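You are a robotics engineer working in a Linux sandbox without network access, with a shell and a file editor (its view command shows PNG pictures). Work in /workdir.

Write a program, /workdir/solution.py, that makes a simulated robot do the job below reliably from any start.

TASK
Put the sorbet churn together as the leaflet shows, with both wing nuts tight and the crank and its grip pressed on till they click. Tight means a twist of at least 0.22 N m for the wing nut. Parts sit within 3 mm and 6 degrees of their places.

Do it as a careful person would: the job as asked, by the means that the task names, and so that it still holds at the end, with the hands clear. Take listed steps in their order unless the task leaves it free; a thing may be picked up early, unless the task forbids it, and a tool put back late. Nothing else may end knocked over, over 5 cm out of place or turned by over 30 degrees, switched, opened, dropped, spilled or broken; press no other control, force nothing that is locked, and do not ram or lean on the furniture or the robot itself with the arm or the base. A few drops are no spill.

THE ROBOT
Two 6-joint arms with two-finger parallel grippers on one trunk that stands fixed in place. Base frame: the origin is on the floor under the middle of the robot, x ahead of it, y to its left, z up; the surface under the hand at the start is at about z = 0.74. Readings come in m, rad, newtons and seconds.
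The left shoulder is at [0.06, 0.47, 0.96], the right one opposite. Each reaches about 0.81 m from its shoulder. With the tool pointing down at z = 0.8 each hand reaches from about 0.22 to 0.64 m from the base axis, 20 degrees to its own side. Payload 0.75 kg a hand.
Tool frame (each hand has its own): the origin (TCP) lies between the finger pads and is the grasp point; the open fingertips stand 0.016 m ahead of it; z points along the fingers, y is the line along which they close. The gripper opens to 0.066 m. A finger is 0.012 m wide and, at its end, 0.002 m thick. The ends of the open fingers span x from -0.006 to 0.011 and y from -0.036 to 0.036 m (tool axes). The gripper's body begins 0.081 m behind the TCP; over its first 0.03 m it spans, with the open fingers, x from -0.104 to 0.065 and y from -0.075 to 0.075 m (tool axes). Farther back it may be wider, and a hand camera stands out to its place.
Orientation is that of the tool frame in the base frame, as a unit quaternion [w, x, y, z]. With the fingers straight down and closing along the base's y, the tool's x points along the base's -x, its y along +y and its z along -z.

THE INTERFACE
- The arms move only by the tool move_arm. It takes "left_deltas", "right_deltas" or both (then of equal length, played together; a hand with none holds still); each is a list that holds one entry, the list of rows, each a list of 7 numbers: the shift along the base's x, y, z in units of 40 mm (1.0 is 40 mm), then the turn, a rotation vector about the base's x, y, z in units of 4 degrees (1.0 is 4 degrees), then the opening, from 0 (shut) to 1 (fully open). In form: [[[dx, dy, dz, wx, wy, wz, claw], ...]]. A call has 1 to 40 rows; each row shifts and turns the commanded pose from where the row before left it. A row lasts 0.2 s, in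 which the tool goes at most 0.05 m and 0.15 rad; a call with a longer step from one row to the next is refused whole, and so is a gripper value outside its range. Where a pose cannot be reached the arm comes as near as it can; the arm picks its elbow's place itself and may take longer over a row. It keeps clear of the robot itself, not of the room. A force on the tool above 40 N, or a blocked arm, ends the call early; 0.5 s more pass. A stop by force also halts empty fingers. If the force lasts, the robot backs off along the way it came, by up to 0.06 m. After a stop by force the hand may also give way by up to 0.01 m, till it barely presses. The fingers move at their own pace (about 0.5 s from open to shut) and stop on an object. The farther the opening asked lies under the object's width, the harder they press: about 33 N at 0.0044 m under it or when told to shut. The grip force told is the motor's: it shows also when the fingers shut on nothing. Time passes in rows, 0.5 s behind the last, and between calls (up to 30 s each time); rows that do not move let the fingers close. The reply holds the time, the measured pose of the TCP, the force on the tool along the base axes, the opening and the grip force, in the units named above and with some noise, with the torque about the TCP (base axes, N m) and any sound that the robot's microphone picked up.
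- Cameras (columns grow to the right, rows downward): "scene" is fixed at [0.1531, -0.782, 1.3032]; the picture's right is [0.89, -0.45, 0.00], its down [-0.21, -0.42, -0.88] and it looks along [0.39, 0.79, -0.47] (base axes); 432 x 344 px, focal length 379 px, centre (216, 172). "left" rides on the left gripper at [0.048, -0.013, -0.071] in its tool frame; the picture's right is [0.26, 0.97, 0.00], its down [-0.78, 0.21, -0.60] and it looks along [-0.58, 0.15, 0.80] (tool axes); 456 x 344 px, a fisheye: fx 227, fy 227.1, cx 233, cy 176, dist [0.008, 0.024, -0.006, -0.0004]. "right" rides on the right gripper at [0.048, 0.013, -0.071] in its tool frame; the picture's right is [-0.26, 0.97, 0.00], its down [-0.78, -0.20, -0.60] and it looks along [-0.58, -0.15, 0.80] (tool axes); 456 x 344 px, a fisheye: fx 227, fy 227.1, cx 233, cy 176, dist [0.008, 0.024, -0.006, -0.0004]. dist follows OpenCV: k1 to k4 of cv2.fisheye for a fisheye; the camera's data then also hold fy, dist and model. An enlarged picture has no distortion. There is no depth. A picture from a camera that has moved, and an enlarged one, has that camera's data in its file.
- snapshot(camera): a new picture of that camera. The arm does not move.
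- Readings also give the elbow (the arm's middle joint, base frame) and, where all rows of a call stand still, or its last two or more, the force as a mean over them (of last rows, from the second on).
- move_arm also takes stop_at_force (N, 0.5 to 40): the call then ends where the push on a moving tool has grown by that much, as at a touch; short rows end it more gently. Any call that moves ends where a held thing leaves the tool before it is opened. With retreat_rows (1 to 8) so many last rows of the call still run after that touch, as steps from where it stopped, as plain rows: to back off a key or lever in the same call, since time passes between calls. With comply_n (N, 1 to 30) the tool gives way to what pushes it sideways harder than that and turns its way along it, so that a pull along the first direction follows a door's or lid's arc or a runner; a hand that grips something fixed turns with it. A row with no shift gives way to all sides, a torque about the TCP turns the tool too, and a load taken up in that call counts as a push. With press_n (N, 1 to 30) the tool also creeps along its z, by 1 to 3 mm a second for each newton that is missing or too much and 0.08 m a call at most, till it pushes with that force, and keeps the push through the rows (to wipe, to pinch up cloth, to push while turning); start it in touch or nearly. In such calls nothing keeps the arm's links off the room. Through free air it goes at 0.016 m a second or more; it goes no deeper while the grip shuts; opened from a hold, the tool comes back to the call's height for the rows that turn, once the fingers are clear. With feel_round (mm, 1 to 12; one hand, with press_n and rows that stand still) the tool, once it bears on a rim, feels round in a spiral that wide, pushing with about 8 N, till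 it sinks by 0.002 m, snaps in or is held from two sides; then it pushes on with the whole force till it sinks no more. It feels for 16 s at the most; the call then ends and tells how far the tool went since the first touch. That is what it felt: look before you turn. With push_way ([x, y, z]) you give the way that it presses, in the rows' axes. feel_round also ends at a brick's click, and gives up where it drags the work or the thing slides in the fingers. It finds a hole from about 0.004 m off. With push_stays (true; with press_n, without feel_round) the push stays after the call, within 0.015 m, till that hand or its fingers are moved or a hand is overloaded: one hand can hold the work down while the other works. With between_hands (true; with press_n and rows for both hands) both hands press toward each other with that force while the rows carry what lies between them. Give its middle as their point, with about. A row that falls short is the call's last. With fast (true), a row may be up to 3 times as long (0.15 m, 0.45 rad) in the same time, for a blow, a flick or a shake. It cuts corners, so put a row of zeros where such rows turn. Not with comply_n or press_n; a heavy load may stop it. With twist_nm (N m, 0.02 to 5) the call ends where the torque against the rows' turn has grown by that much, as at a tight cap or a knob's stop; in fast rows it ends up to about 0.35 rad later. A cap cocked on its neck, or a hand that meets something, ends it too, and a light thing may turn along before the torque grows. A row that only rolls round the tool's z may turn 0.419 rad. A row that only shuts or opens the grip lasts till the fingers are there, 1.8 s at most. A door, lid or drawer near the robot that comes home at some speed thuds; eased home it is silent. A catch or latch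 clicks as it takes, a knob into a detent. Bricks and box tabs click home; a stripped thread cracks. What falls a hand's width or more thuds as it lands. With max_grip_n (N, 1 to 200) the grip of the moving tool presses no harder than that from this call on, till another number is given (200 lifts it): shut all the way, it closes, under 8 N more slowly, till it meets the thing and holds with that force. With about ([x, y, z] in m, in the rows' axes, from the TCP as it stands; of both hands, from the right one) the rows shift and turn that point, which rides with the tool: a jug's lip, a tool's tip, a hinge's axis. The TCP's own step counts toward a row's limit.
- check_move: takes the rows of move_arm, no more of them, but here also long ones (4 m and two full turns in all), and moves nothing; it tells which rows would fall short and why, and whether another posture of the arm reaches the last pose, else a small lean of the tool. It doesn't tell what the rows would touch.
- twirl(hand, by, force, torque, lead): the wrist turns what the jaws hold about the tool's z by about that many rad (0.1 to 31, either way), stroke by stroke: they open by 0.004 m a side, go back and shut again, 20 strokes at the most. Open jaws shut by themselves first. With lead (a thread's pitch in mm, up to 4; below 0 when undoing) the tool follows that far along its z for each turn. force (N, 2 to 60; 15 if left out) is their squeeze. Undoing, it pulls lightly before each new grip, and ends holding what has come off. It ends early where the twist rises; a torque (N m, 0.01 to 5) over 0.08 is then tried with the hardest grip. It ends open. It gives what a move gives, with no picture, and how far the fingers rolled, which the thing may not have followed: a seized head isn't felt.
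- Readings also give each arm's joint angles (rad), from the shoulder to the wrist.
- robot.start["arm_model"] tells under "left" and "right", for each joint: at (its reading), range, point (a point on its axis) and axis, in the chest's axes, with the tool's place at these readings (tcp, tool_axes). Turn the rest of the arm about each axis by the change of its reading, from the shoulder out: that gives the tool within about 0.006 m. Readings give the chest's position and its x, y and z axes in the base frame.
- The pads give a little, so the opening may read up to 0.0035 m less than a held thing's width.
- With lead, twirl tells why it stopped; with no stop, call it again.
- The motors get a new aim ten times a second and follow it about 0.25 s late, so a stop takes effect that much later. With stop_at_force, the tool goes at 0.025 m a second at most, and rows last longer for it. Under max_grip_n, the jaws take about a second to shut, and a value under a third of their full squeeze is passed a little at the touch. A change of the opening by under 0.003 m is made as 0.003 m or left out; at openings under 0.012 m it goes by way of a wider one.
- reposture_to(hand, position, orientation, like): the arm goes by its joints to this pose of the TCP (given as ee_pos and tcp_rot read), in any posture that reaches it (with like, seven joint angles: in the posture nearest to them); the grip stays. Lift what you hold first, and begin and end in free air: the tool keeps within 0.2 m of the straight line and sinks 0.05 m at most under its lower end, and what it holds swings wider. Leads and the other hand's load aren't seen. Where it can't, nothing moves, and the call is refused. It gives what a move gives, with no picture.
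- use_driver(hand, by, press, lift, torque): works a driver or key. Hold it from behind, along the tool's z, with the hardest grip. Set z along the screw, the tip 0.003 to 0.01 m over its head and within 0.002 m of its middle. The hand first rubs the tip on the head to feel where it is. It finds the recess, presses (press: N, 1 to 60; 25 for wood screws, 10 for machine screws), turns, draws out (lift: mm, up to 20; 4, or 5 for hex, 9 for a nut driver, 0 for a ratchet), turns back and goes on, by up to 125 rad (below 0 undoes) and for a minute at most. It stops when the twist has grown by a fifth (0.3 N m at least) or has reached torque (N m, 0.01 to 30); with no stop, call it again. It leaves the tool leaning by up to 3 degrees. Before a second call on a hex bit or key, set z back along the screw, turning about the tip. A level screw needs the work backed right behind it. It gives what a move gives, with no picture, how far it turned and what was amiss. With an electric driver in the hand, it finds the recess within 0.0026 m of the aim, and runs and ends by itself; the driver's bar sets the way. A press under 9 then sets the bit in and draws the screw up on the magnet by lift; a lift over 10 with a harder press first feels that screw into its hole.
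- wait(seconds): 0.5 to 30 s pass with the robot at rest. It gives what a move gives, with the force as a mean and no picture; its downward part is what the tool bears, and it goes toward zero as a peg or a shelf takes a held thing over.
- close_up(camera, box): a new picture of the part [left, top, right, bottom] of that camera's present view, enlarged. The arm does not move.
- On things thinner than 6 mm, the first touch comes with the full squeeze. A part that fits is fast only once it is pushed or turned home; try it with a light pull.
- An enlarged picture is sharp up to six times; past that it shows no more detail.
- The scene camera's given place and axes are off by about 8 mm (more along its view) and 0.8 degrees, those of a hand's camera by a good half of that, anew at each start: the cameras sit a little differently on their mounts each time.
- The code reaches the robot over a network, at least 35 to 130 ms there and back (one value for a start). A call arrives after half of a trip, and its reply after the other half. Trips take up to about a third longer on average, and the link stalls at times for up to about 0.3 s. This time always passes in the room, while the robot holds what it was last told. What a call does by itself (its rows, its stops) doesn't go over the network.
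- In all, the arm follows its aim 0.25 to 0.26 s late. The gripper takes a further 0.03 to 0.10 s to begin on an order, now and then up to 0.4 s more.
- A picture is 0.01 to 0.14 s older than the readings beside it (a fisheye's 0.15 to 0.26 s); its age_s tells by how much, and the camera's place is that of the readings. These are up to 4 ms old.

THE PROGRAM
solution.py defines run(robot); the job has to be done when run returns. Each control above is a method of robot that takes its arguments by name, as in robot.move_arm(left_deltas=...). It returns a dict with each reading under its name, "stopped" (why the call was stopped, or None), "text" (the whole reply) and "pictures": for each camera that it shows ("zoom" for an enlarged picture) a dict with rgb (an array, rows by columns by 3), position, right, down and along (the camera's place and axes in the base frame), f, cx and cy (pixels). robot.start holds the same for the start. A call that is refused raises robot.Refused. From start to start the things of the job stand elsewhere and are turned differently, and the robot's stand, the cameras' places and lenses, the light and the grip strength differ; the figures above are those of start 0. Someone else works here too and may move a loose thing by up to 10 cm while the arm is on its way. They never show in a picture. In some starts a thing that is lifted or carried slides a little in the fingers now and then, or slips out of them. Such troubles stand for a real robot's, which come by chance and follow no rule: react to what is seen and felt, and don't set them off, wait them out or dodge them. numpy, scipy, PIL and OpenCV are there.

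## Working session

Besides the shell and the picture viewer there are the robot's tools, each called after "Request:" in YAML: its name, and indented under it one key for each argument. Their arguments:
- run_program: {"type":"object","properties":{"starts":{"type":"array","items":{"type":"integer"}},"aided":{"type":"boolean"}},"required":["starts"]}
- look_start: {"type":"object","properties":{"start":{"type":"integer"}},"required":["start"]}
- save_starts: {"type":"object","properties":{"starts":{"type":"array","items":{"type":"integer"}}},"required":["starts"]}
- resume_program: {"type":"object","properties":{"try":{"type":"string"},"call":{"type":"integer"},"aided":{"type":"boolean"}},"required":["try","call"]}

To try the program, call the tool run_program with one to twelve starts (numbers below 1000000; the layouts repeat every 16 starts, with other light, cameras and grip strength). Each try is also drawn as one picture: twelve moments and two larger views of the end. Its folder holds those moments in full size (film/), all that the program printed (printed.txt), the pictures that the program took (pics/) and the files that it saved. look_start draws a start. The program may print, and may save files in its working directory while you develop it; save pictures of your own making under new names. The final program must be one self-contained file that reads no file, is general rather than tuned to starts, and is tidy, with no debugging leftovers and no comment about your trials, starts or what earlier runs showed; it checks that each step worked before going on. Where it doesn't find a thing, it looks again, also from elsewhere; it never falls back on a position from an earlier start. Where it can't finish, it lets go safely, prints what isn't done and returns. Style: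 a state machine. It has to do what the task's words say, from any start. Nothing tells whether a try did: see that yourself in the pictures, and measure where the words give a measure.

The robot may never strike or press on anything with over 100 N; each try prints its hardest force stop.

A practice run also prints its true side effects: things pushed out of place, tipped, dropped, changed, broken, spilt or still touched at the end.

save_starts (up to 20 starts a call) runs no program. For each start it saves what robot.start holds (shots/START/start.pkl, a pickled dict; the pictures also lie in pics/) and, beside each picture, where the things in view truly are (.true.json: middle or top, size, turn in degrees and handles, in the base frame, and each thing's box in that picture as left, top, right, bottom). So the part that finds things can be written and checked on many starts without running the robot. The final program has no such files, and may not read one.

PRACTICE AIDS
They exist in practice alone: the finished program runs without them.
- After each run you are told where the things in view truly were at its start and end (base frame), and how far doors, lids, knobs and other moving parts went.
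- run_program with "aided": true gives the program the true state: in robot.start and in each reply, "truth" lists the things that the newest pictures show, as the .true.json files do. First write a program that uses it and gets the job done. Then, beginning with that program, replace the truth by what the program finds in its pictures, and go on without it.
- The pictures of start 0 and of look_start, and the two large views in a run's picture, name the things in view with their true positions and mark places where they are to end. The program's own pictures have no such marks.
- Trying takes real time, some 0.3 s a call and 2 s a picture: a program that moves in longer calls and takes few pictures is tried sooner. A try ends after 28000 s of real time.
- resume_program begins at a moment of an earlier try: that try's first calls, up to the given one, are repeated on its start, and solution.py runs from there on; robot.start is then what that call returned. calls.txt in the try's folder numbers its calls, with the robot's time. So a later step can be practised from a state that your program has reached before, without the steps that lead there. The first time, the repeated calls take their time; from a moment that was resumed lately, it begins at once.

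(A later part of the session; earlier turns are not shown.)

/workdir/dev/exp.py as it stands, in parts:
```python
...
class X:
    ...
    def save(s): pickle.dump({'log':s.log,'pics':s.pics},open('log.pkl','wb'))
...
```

Request:
run_program:
  starts: [124,125,126,127,128,129,130,131]

```text
start 124: the program ran to its end; ended at 1777 s after 1294 calls; force stops 2, the hardest at 40 N; side effects: none; picture: runs/055_start124/film.png
truly, at the start (base frame, m): churn tub middle [0.448, 0.064, 0.839], turned -89.0 degrees; churn can middle [0.283, -0.183, 0.804], turned -13.0 degrees; cold pack middle [0.439, -0.291, 0.814], turned 174.0 degrees; cold pack middle [0.277, -0.005, 0.814], turned 167.0 degrees; cold pack middle [0.278, -0.272, 0.814], turned -1.0 degrees; cold pack middle [0.26, 0.145, 0.814], turned -121.0 degrees; dasher middle [0.439, 0.348, 0.747], turned -78.0 degrees; can lid middle [0.463, -0.149, 0.755], turned -17.0 degrees; churn bridge middle [0.38, 0.248, 0.749], turned 179.0 degrees; brass bush middle [0.329, -0.365, 0.751], turned 50.0 degrees; wing nut middle [0.543, -0.325, 0.751], turned -56.0 degrees; wing nut middle [0.25, -0.087, 0.751], turned -166.0 degrees; crank middle [0.424, -0.409, 0.751], turned -24.0 degrees; crank grip middle [0.534, -0.447, 0.753], turned -45.0 degrees
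truly, at the end (base frame, m): churn tub middle [0.373, -0.104, 0.839], turned -43.0 degrees; cold pack middle [0.37, -0.042, 0.832], turned -177.0 degrees; cold pack middle [0.311, -0.105, 0.832], turned -87.0 degrees; cold pack middle [0.375, -0.165, 0.832], turned 3.0 degrees; cold pack middle [0.435, -0.102, 0.832], turned 92.0 degrees; dasher middle [0.373, -0.104, 0.861], turned -43.0 degrees; can lid middle [0.373, -0.103, 0.893], turned -79.0 degrees; churn bridge middle [0.373, -0.103, 0.921], turned -43.0 degrees; brass bush middle [0.373, -0.104, 0.925], turned 111.0 degrees; wing nut middle [0.455, -0.18, 0.935], turned -107.0 degrees; wing nut middle [0.291, -0.027, 0.935], turned -155.0 degrees; crank middle [0.35, -0.13, 0.962], turned -42.0 degrees; crank grip middle [0.324, -0.158, 0.981], turned -25.0 degrees; folded blue t-shirt middle [0.381, -0.605, 0.771], turned -89.0 degrees; folded blue t-shirt middle [0.38, -0.613, 0.75], turned -91.0 degrees
pick: the dasher has slipped out of the fingers
pick: the bridge has slipped out of the fingers
pick: the nut is not where it was
The churn is put together.

start 125: the program ran to its end; ended at 1770 s after 1199 calls; force stops 0; side effects: none; picture: runs/055_start125/film.png
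truly, at the start (base frame, m): churn tub middle [0.539, 0.152, 0.839], turned -84.0 degrees; churn can middle [0.379, -0.062, 0.804], turned 18.0 degrees; cold pack middle [0.617, -0.202, 0.814], turned 172.0 degrees; cold pack middle [0.354, 0.069, 0.814], turned 100.0 degrees; cold pack middle [0.378, -0.16, 0.814], turned 2.0 degrees; cold pack middle [0.374, 0.231, 0.814], turned 84.0 degrees; dasher middle [0.537, 0.477, 0.747], turned -113.0 degrees; can lid middle [0.618, -0.097, 0.755], turned 72.0 degrees; churn bridge middle [0.515, 0.346, 0.749], turned 179.0 degrees; brass bush middle [0.42, -0.239, 0.751], turned 167.0 degrees; wing nut middle [0.375, -0.308, 0.751], turned 99.0 degrees; wing nut middle [0.468, -0.334, 0.751], turned 179.0 degrees; crank middle [0.505, -0.263, 0.758], turned -84.0 degrees; crank grip middle [0.347, -0.245, 0.754], turned -152.0 degrees
truly, at the end (base frame, m): churn tub middle [0.368, -0.069, 0.839], turned -49.0 degrees; churn can middle [0.368, -0.068, 0.822], turned -21.0 degrees; cold pack middle [0.43, -0.074, 0.832], turned 86.0 degrees; cold pack middle [0.306, -0.064, 0.832], turned -93.0 degrees; cold pack middle [0.364, -0.13, 0.832], turned -4.0 degrees; cold pack middle [0.372, -0.007, 0.832], turned 175.0 degrees; dasher middle [0.368, -0.069, 0.861], turned 132.0 degrees; can lid middle [0.368, -0.069, 0.893], turned 98.0 degrees; churn bridge middle [0.368, -0.07, 0.921], turned 131.0 degrees; brass bush middle [0.368, -0.07, 0.925], turned 168.0 degrees; wing nut middle [0.294, 0.016, 0.935], turned 147.0 degrees; crank middle [0.342, -0.093, 0.962], turned -49.0 degrees; crank grip middle [0.313, -0.118, 0.981], turned -99.0 degrees
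set_down: the can has slipped out of the fingers
pick: the bridge has slipped out of the fingers
The churn is put together.

start 126: the program ran to its end; ended at 1689 s after 1254 calls; force stops 1, the hardest at 40 N; side effects: none; picture: runs/055_start126/film.png
truly, at the start (base frame, m): churn tub middle [0.465, 0.032, 0.839], turned -99.0 degrees; churn can middle [0.272, -0.176, 0.804], turned 6.0 degrees; cold pack middle [0.408, -0.2, 0.814], turned -121.0 degrees; cold pack middle [0.266, -0.07, 0.814], turned -19.0 degrees; cold pack middle [0.28, -0.27, 0.814], turned 0.0 degrees; cold pack middle [0.267, 0.111, 0.814], turned 46.0 degrees; dasher middle [0.428, 0.373, 0.747], turned -63.0 degrees; can lid middle [0.531, -0.263, 0.755], turned 7.0 degrees; churn bridge middle [0.329, 0.244, 0.749], turned 180.0 degrees; brass bush middle [0.289, -0.4, 0.751], turned -90.0 degrees; wing nut middle [0.312, -0.343, 0.751], turned -7.0 degrees; wing nut middle [0.401, -0.444, 0.751], turned 105.0 degrees; crank middle [0.495, -0.411, 0.751], turned 15.0 degrees; crank grip middle [0.221, -0.349, 0.753], turned -178.0 degrees; sorbet churn leaflet middle [0.709, -0.217, 0.873], turned -93.0 degrees
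truly, at the end (base frame, m): churn tub middle [0.378, -0.091, 0.839], turned -41.0 degrees; churn can middle [0.378, -0.09, 0.822], turned 24.0 degrees; cold pack middle [0.316, -0.094, 0.832], turned -86.0 degrees; cold pack middle [0.44, -0.086, 0.832], turned 95.0 degrees; cold pack middle [0.382, -0.152, 0.832], turned 4.0 degrees; cold pack middle [0.373, -0.028, 0.832], turned -175.0 degrees; dasher middle [0.378, -0.091, 0.861], turned -39.0 degrees; can lid middle [0.378, -0.091, 0.893], turned 26.0 degrees; churn bridge middle [0.378, -0.092, 0.921], turned -41.0 degrees; brass bush middle [0.378, -0.091, 0.925], turned -147.0 degrees; wing nut middle [0.293, -0.017, 0.935], turned 62.0 degrees; wing nut middle [0.462, -0.164, 0.935], turned 158.0 degrees; crank middle [0.355, -0.119, 0.962], turned -40.0 degrees; crank grip middle [0.331, -0.147, 0.981], turned -111.0 degrees; folded blue t-shirt middle [0.381, -0.605, 0.771], turned -89.0 degrees; folded blue t-shirt middle [0.38, -0.613, 0.75], turned -91.0 degrees
The churn is put together.

start 127: the program ran to its end; ended at 1704 s after 1261 calls; force stops 0; side effects: none; picture: runs/055_start127/film.png
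truly, at the start (base frame, m): churn tub middle [0.464, -0.052, 0.839], turned 2.0 degrees; churn can middle [0.287, -0.224, 0.804], turned -5.0 degrees; cold pack middle [0.403, -0.321, 0.814], turned 169.0 degrees; cold pack middle [0.232, -0.078, 0.814], turned -75.0 degrees; cold pack middle [0.272, -0.328, 0.814], turned -15.0 degrees; cold pack middle [0.228, 0.101, 0.814], turned -100.0 degrees; dasher middle [0.374, 0.243, 0.747], turned -99.0 degrees; can lid middle [0.526, -0.311, 0.755], turned -92.0 degrees; churn bridge middle [0.427, 0.1, 0.749], turned -1.0 degrees; brass bush middle [0.555, -0.491, 0.751], turned -95.0 degrees; wing nut middle [0.346, -0.471, 0.751], turned 132.0 degrees; wing nut middle [0.271, -0.485, 0.751], turned 108.0 degrees; crank middle [0.469, -0.446, 0.751], turned 55.0 degrees; crank grip middle [0.227, -0.414, 0.753], turned -140.0 degrees; sorbet churn leaflet middle [0.72, -0.278, 0.873], turned -87.0 degrees
truly, at the end (base frame, m): churn tub middle [0.38, -0.097, 0.839], turned -39.0 degrees; churn can middle [0.381, -0.097, 0.822], turned -43.0 degrees; cold pack middle [0.375, -0.035, 0.832], turned -175.0 degrees; cold pack middle [0.317, -0.102, 0.832], turned -84.0 degrees; cold pack middle [0.387, -0.159, 0.832], turned 6.0 degrees; cold pack middle [0.443, -0.091, 0.832], turned 96.0 degrees; dasher middle [0.38, -0.096, 0.861], turned -38.0 degrees; can lid middle [0.38, -0.097, 0.893], turned -57.0 degrees; churn bridge middle [0.38, -0.096, 0.921], turned -39.0 degrees; brass bush middle [0.379, -0.096, 0.925], turned 57.0 degrees; wing nut middle [0.467, -0.168, 0.935], turned -171.0 degrees; wing nut middle [0.293, -0.026, 0.935], turned -141.0 degrees; crank middle [0.358, -0.124, 0.962], turned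 -38.0 degrees; crank grip middle [0.334, -0.154, 0.981], turned 141.0 degrees; folded blue t-shirt middle [0.38, -0.657, 0.771], turned -88.0 degrees; folded blue t-shirt middle [0.38, -0.664, 0.75], turned -91.0 degrees
pick: the can is not where it was
pick: the pack has slipped out of the fingers
The churn is put together.

start 128: the program ran to its end; ended at 1794 s after 1337 calls; force stops 3, the hardest at 40 N; side effects: none; picture: runs/055_start128/film.png
truly, at the start (base frame, m): churn tub middle [0.607, 0.059, 0.839], turned -90.0 degrees; churn can middle [0.417, -0.118, 0.804], turned -3.0 degrees; cold pack middle [0.686, -0.181, 0.814], turned 107.0 degrees; cold pack middle [0.411, 0.018, 0.814], turned -108.0 degrees; cold pack middle [0.439, -0.211, 0.814], turned 5.0 degrees; cold pack middle [0.42, 0.164, 0.814], turned -138.0 degrees; dasher middle [0.588, 0.401, 0.747], turned -90.0 degrees; can lid middle [0.563, -0.135, 0.755], turned -84.0 degrees; churn bridge middle [0.532, 0.281, 0.749], turned -178.0 degrees; brass bush middle [0.583, -0.392, 0.751], turned -132.0 degrees; wing nut middle [0.672, -0.357, 0.751], turned -75.0 degrees; wing nut middle [0.379, -0.322, 0.751], turned 75.0 degrees; crank middle [0.584, -0.261, 0.751], turned -126.0 degrees; crank grip middle [0.472, -0.304, 0.754], turned -129.0 degrees
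truly, at the end (base frame, m): churn tub middle [0.423, -0.099, 0.839], turned -40.0 degrees; churn can middle [0.423, -0.098, 0.822], turned -56.0 degrees; cold pack middle [0.485, -0.093, 0.832], turned 95.0 degrees; cold pack middle [0.429, -0.16, 0.832], turned 6.0 degrees; cold pack middle [0.361, -0.104, 0.832], turned -84.0 degrees; cold pack middle [0.417, -0.039, 0.832], turned -175.0 degrees; dasher middle [0.423, -0.099, 0.861], turned -36.0 degrees; can lid middle [0.422, -0.099, 0.893], turned -34.0 degrees; churn bridge middle [0.423, -0.1, 0.921], turned 140.0 degrees; brass bush middle [0.422, -0.1, 0.925], turned -35.0 degrees; wing nut middle [0.337, -0.027, 0.935], turned 92.0 degrees; crank middle [0.4, -0.127, 0.962], turned -38.0 degrees; crank grip middle [0.376, -0.157, 0.98], turned -39.0 degrees
pick: the crank has slipped out of the fingers
The churn is put together.

start 129: the program ran to its end; ended at 1714 s after 1244 calls; force stops 0; side effects: none; picture: runs/055_start129/film.png
truly, at the start (base frame, m): churn tub middle [0.615, 0.096, 0.839], turned -97.0 degrees; churn can middle [0.433, -0.121, 0.804], turned -3.0 degrees; cold pack middle [0.682, -0.253, 0.814], turned 9.0 degrees; cold pack middle [0.44, -0.005, 0.814], turned -134.0 degrees; cold pack middle [0.43, -0.22, 0.814], turned -15.0 degrees; cold pack middle [0.42, 0.134, 0.814], turned -41.0 degrees; dasher middle [0.595, 0.427, 0.747], turned -73.0 degrees; can lid middle [0.599, -0.126, 0.755], turned -145.0 degrees; churn bridge middle [0.511, 0.298, 0.749], turned -177.0 degrees; brass bush middle [0.459, -0.293, 0.751], turned -2.0 degrees; wing nut middle [0.693, -0.382, 0.751], turned -94.0 degrees; wing nut middle [0.389, -0.336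, 0.751], turned -79.0 degrees; crank middle [0.544, -0.301, 0.758], turned -90.0 degrees; crank grip middle [0.608, -0.38, 0.753], turned -95.0 degrees; folded blue t-shirt middle [0.531, -0.555, 0.771], turned -89.0 degrees; folded blue t-shirt middle [0.53, -0.563, 0.75], turned -91.0 degrees
truly, at the end (base frame, m): churn tub middle [0.434, -0.099, 0.839], turned -43.0 degrees; churn can middle [0.434, -0.099, 0.822], turned 56.0 degrees; cold pack middle [0.432, -0.036, 0.832], turned -178.0 degrees; cold pack middle [0.371, -0.101, 0.832], turned -89.0 degrees; cold pack middle [0.436, -0.163, 0.832], turned 2.0 degrees; cold pack middle [0.496, -0.096, 0.832], turned 92.0 degrees; dasher middle [0.434, -0.1, 0.861], turned 136.0 degrees; can lid middle [0.434, -0.1, 0.893], turned 96.0 degrees; churn bridge middle [0.434, -0.1, 0.921], turned 137.0 degrees; brass bush middle [0.434, -0.101, 0.925], turned 14.0 degrees; wing nut middle [0.517, -0.175, 0.935], turned 106.0 degrees; wing nut middle [0.352, -0.023, 0.935], turned -66.0 degrees; crank middle [0.409, -0.126, 0.962], turned -44.0 degrees; crank grip middle [0.383, -0.154, 0.98], turned -80.0 degrees
The churn is put together.

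start 130: the program ran to its end; ended at 1739 s after 1249 calls; force stops 0; side effects: none; picture: runs/055_start130/film.png
truly, at the start (base frame, m): churn tub middle [0.518, 0.066, 0.839], turned -89.0 degrees; churn can middle [0.293, -0.095, 0.804], turned -162.0 degrees; cold pack middle [0.462, -0.13, 0.814], turned 93.0 degrees; cold pack middle [0.297, 0.035, 0.814], turned -94.0 degrees; cold pack middle [0.299, -0.192, 0.814], turned -5.0 degrees; cold pack middle [0.325, 0.171, 0.814], turned 135.0 degrees; dasher middle [0.511, 0.398, 0.747], turned -78.0 degrees; can lid middle [0.563, -0.179, 0.755], turned -173.0 degrees; churn bridge middle [0.482, 0.287, 0.749], turned -177.0 degrees; brass bush middle [0.361, -0.305, 0.751], turned -2.0 degrees; wing nut middle [0.487, -0.384, 0.751], turned -166.0 degrees; wing nut middle [0.551, -0.277, 0.751], turned 4.0 degrees; crank middle [0.477, -0.333, 0.751], turned 179.0 degrees; crank grip middle [0.618, -0.351, 0.754], turned -83.0 degrees
truly, at the end (base frame, m): churn tub middle [0.377, -0.087, 0.839], turned -40.0 degrees; churn can middle [0.377, -0.087, 0.822], turned -144.0 degrees; cold pack middle [0.439, -0.083, 0.832], turned 95.0 degrees; cold pack middle [0.315, -0.093, 0.832], turned -86.0 degrees; cold pack middle [0.381, -0.149, 0.832], turned 6.0 degrees; cold pack middle [0.372, -0.025, 0.832], turned -175.0 degrees; dasher middle [0.376, -0.087, 0.861], turned -39.0 degrees; can lid middle [0.376, -0.087, 0.893], turned -154.0 degrees; churn bridge middle [0.375, -0.087, 0.921], turned 140.0 degrees; brass bush middle [0.375, -0.088, 0.925], turned 0.0 degrees; wing nut middle [0.462, -0.159, 0.935], turned -161.0 degrees; wing nut middle [0.291, -0.015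, 0.935], turned 53.0 degrees; crank middle [0.354, -0.116, 0.962], turned -39.0 degrees; crank grip middle [0.33, -0.145, 0.98], turned -55.0 degrees
pick: the pack has slipped out of the fingers
pick: the grip has slipped out of the fingers
The churn is put together.

start 131: the program ran to its end; ended at 1502 s after 1138 calls; force stops 0; side effects: none; picture: runs/055_start131/film.png
truly, at the start (base frame, m): churn tub middle [0.568, -0.032, 0.839], turned -86.0 degrees; churn can middle [0.388, -0.216, 0.804], turned -6.0 degrees; cold pack middle [0.552, -0.325, 0.814], turned 178.0 degrees; cold pack middle [0.378, -0.097, 0.814], turned 71.0 degrees; cold pack middle [0.386, -0.326, 0.814], turned 16.0 degrees; cold pack middle [0.338, 0.14, 0.814], turned -104.0 degrees; dasher middle [0.564, 0.314, 0.747], turned -117.0 degrees; can lid middle [0.555, -0.235, 0.755], turned -86.0 degrees; churn bridge middle [0.531, 0.186, 0.749], turned -179.0 degrees; brass bush middle [0.68, -0.354, 0.751], turned 119.0 degrees; wing nut middle [0.365, -0.422, 0.751], turned -112.0 degrees; wing nut middle [0.466, -0.48, 0.751], turned 33.0 degrees; crank middle [0.584, -0.411, 0.751], turned -28.0 degrees; crank grip middle [0.704, -0.425, 0.754], turned -11.0 degrees
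truly, at the end (base frame, m): churn tub middle [0.379, -0.094, 0.839], turned -45.0 degrees; churn can middle [0.38, -0.093, 0.822], turned -8.0 degrees; cold pack middle [0.315, -0.094, 0.832], turned -89.0 degrees; cold pack middle [0.378, -0.156, 0.832], turned 0.0 degrees; cold pack middle [0.441, -0.094, 0.832], turned 91.0 degrees; cold pack middle [0.378, -0.032, 0.832], turned 179.0 degrees; dasher middle [0.379, -0.093, 0.861], turned 135.0 degrees; can lid middle [0.379, -0.093, 0.893], turned -55.0 degrees; churn bridge middle [0.379, -0.093, 0.921], turned 135.0 degrees; brass bush middle [0.379, -0.093, 0.925], turned -120.0 degrees; wing nut middle [0.301, -0.014, 0.935], turned -165.0 degrees; wing nut middle [0.458, -0.174, 0.935], turned -5.0 degrees; crank middle [0.353, -0.117, 0.962], turned -48.0 degrees; crank grip middle [0.325, -0.142, 0.981], turned -28.0 degrees
The churn is put together.
```

View /workdir/runs/055_start125/film.png

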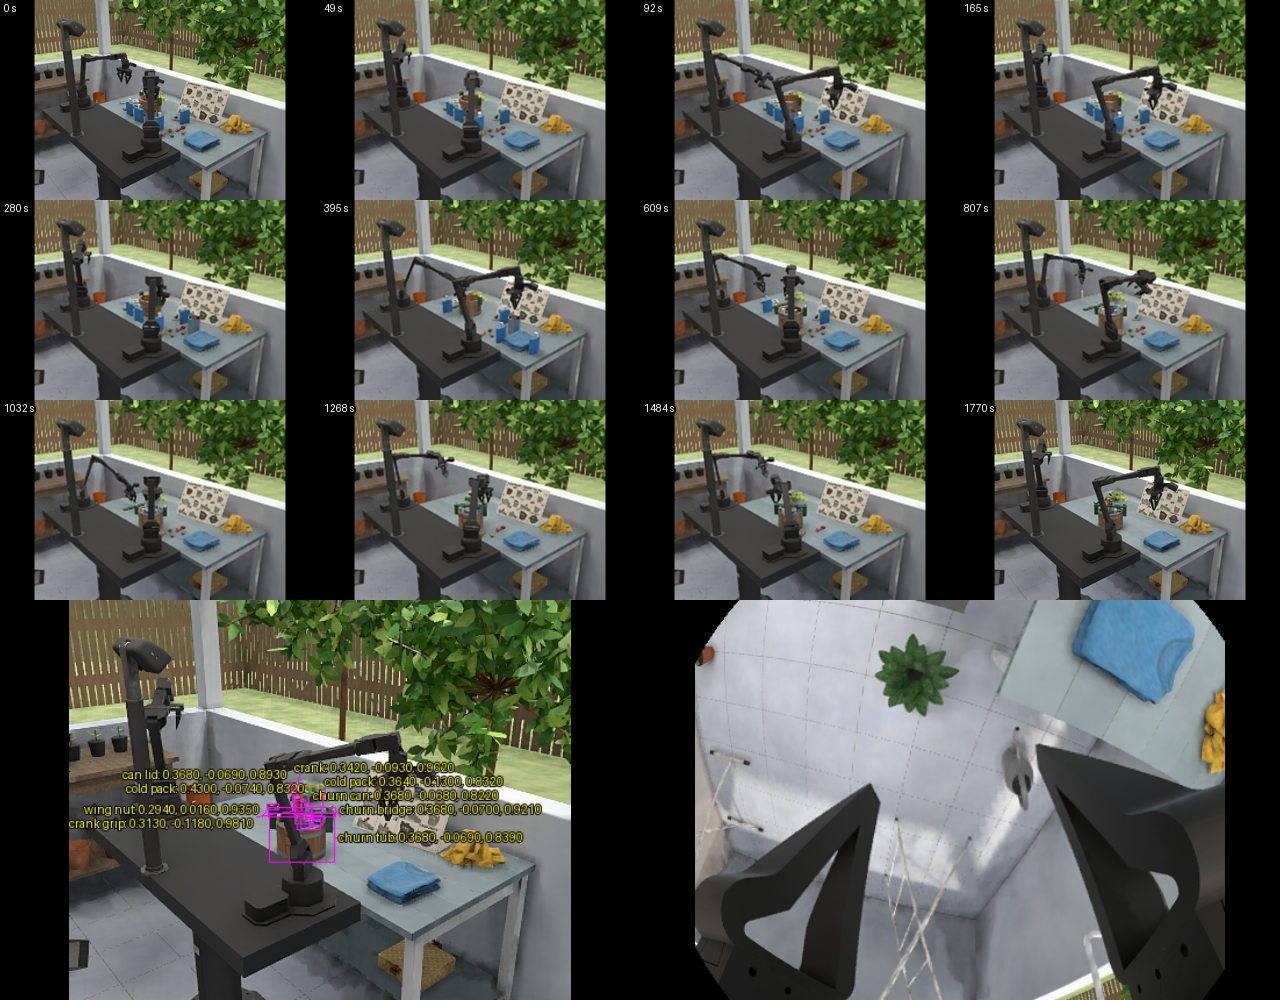

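View /workdir/runs/055_start128/film.png

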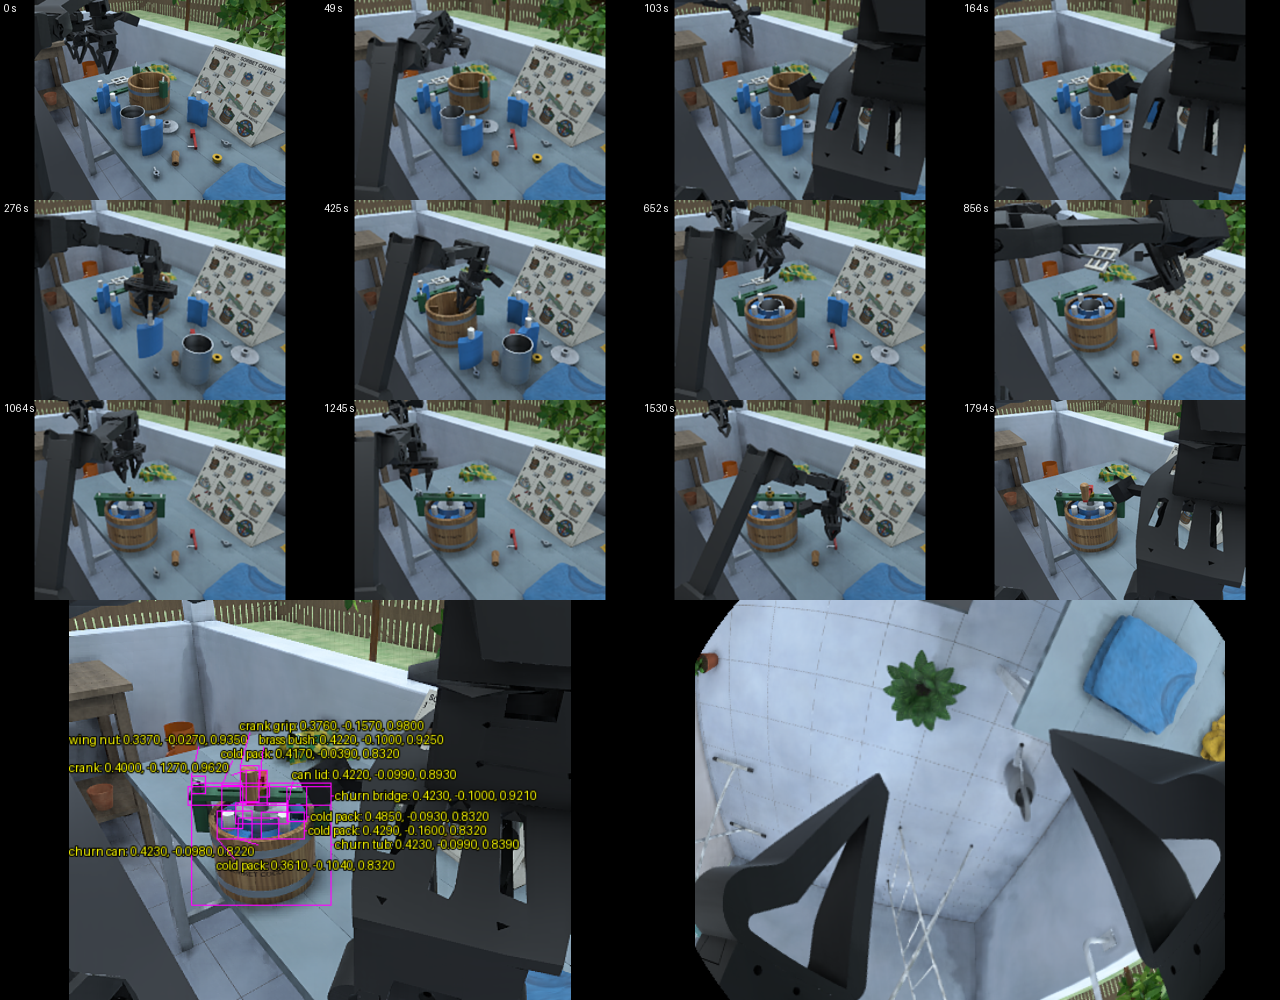

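View /workdir/runs/055_start124/film.png

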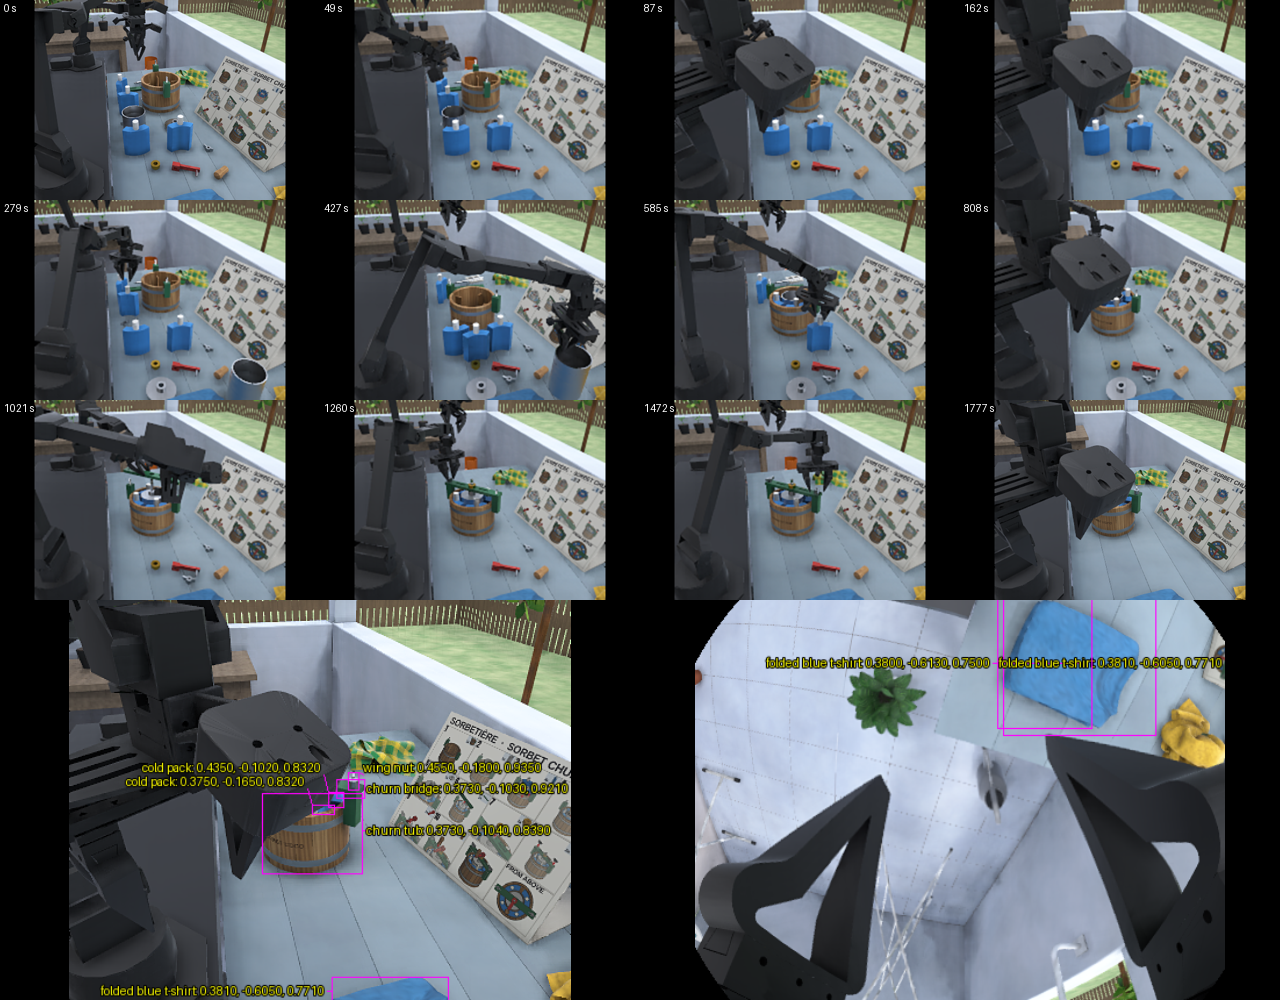

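```bash
cd /workdir; cmp solution.py runs/055_start124/solution.py && echo same; grep -n "open(\|pickle\|truth\|savez\|imwrite" solution.py | head; grep -n "twist_nm\|torque=" solution.py; cat runs/054_start122/printed.txt; python3 - <<'E'
from PIL import Image
import glob
ims=[]
for k in (124,125,128):
    n=sum(1 for _ in open(f'runs/055_start{k}/calls.txt'))
    fs=sorted(glob.glob(f'runs/055_start{k}/pics/*.png'),key=lambda f:int(f.split('/')[-1].split('_')[0]))
    ims.append([Image.open(f).convert('RGB').resize((300,230)) for f in fs[-5:]])
W=Image.new('RGB',(1500,690))
for j,row in enumerate(ims):
    for i,im in enumerate(row): W.paste(im,(300*i,230*j))
W.save('v/a.png')
E
```

```text
same
2118:        arm.roll(angle, .3, twist_nm=.15, **LIGHT_PUSH)
2150:        stopped = arm.roll(angle, step, twist_nm=twist, **LIGHT_PUSH if pushing else {})['stopped']
insert: the bush has slipped out of the fingers
The churn is put together.
```

View /workdir/v/a.png

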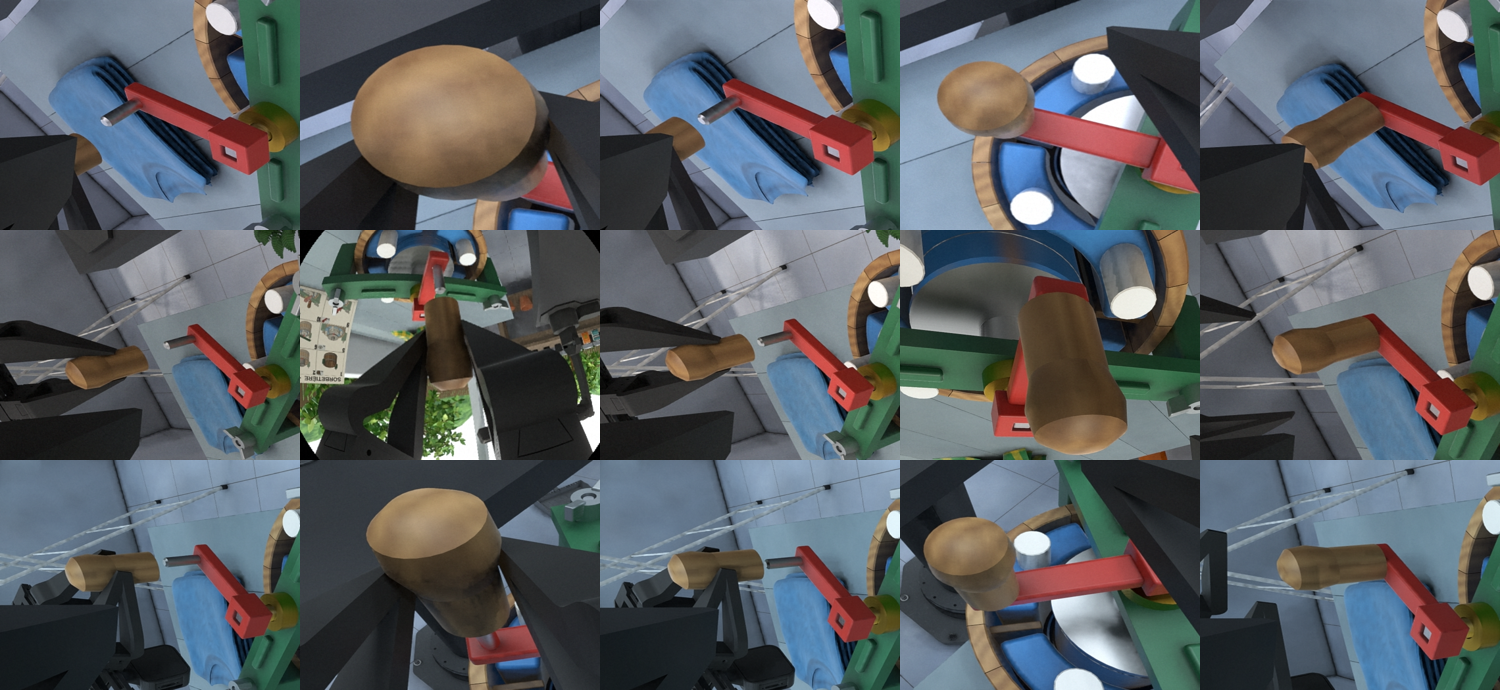

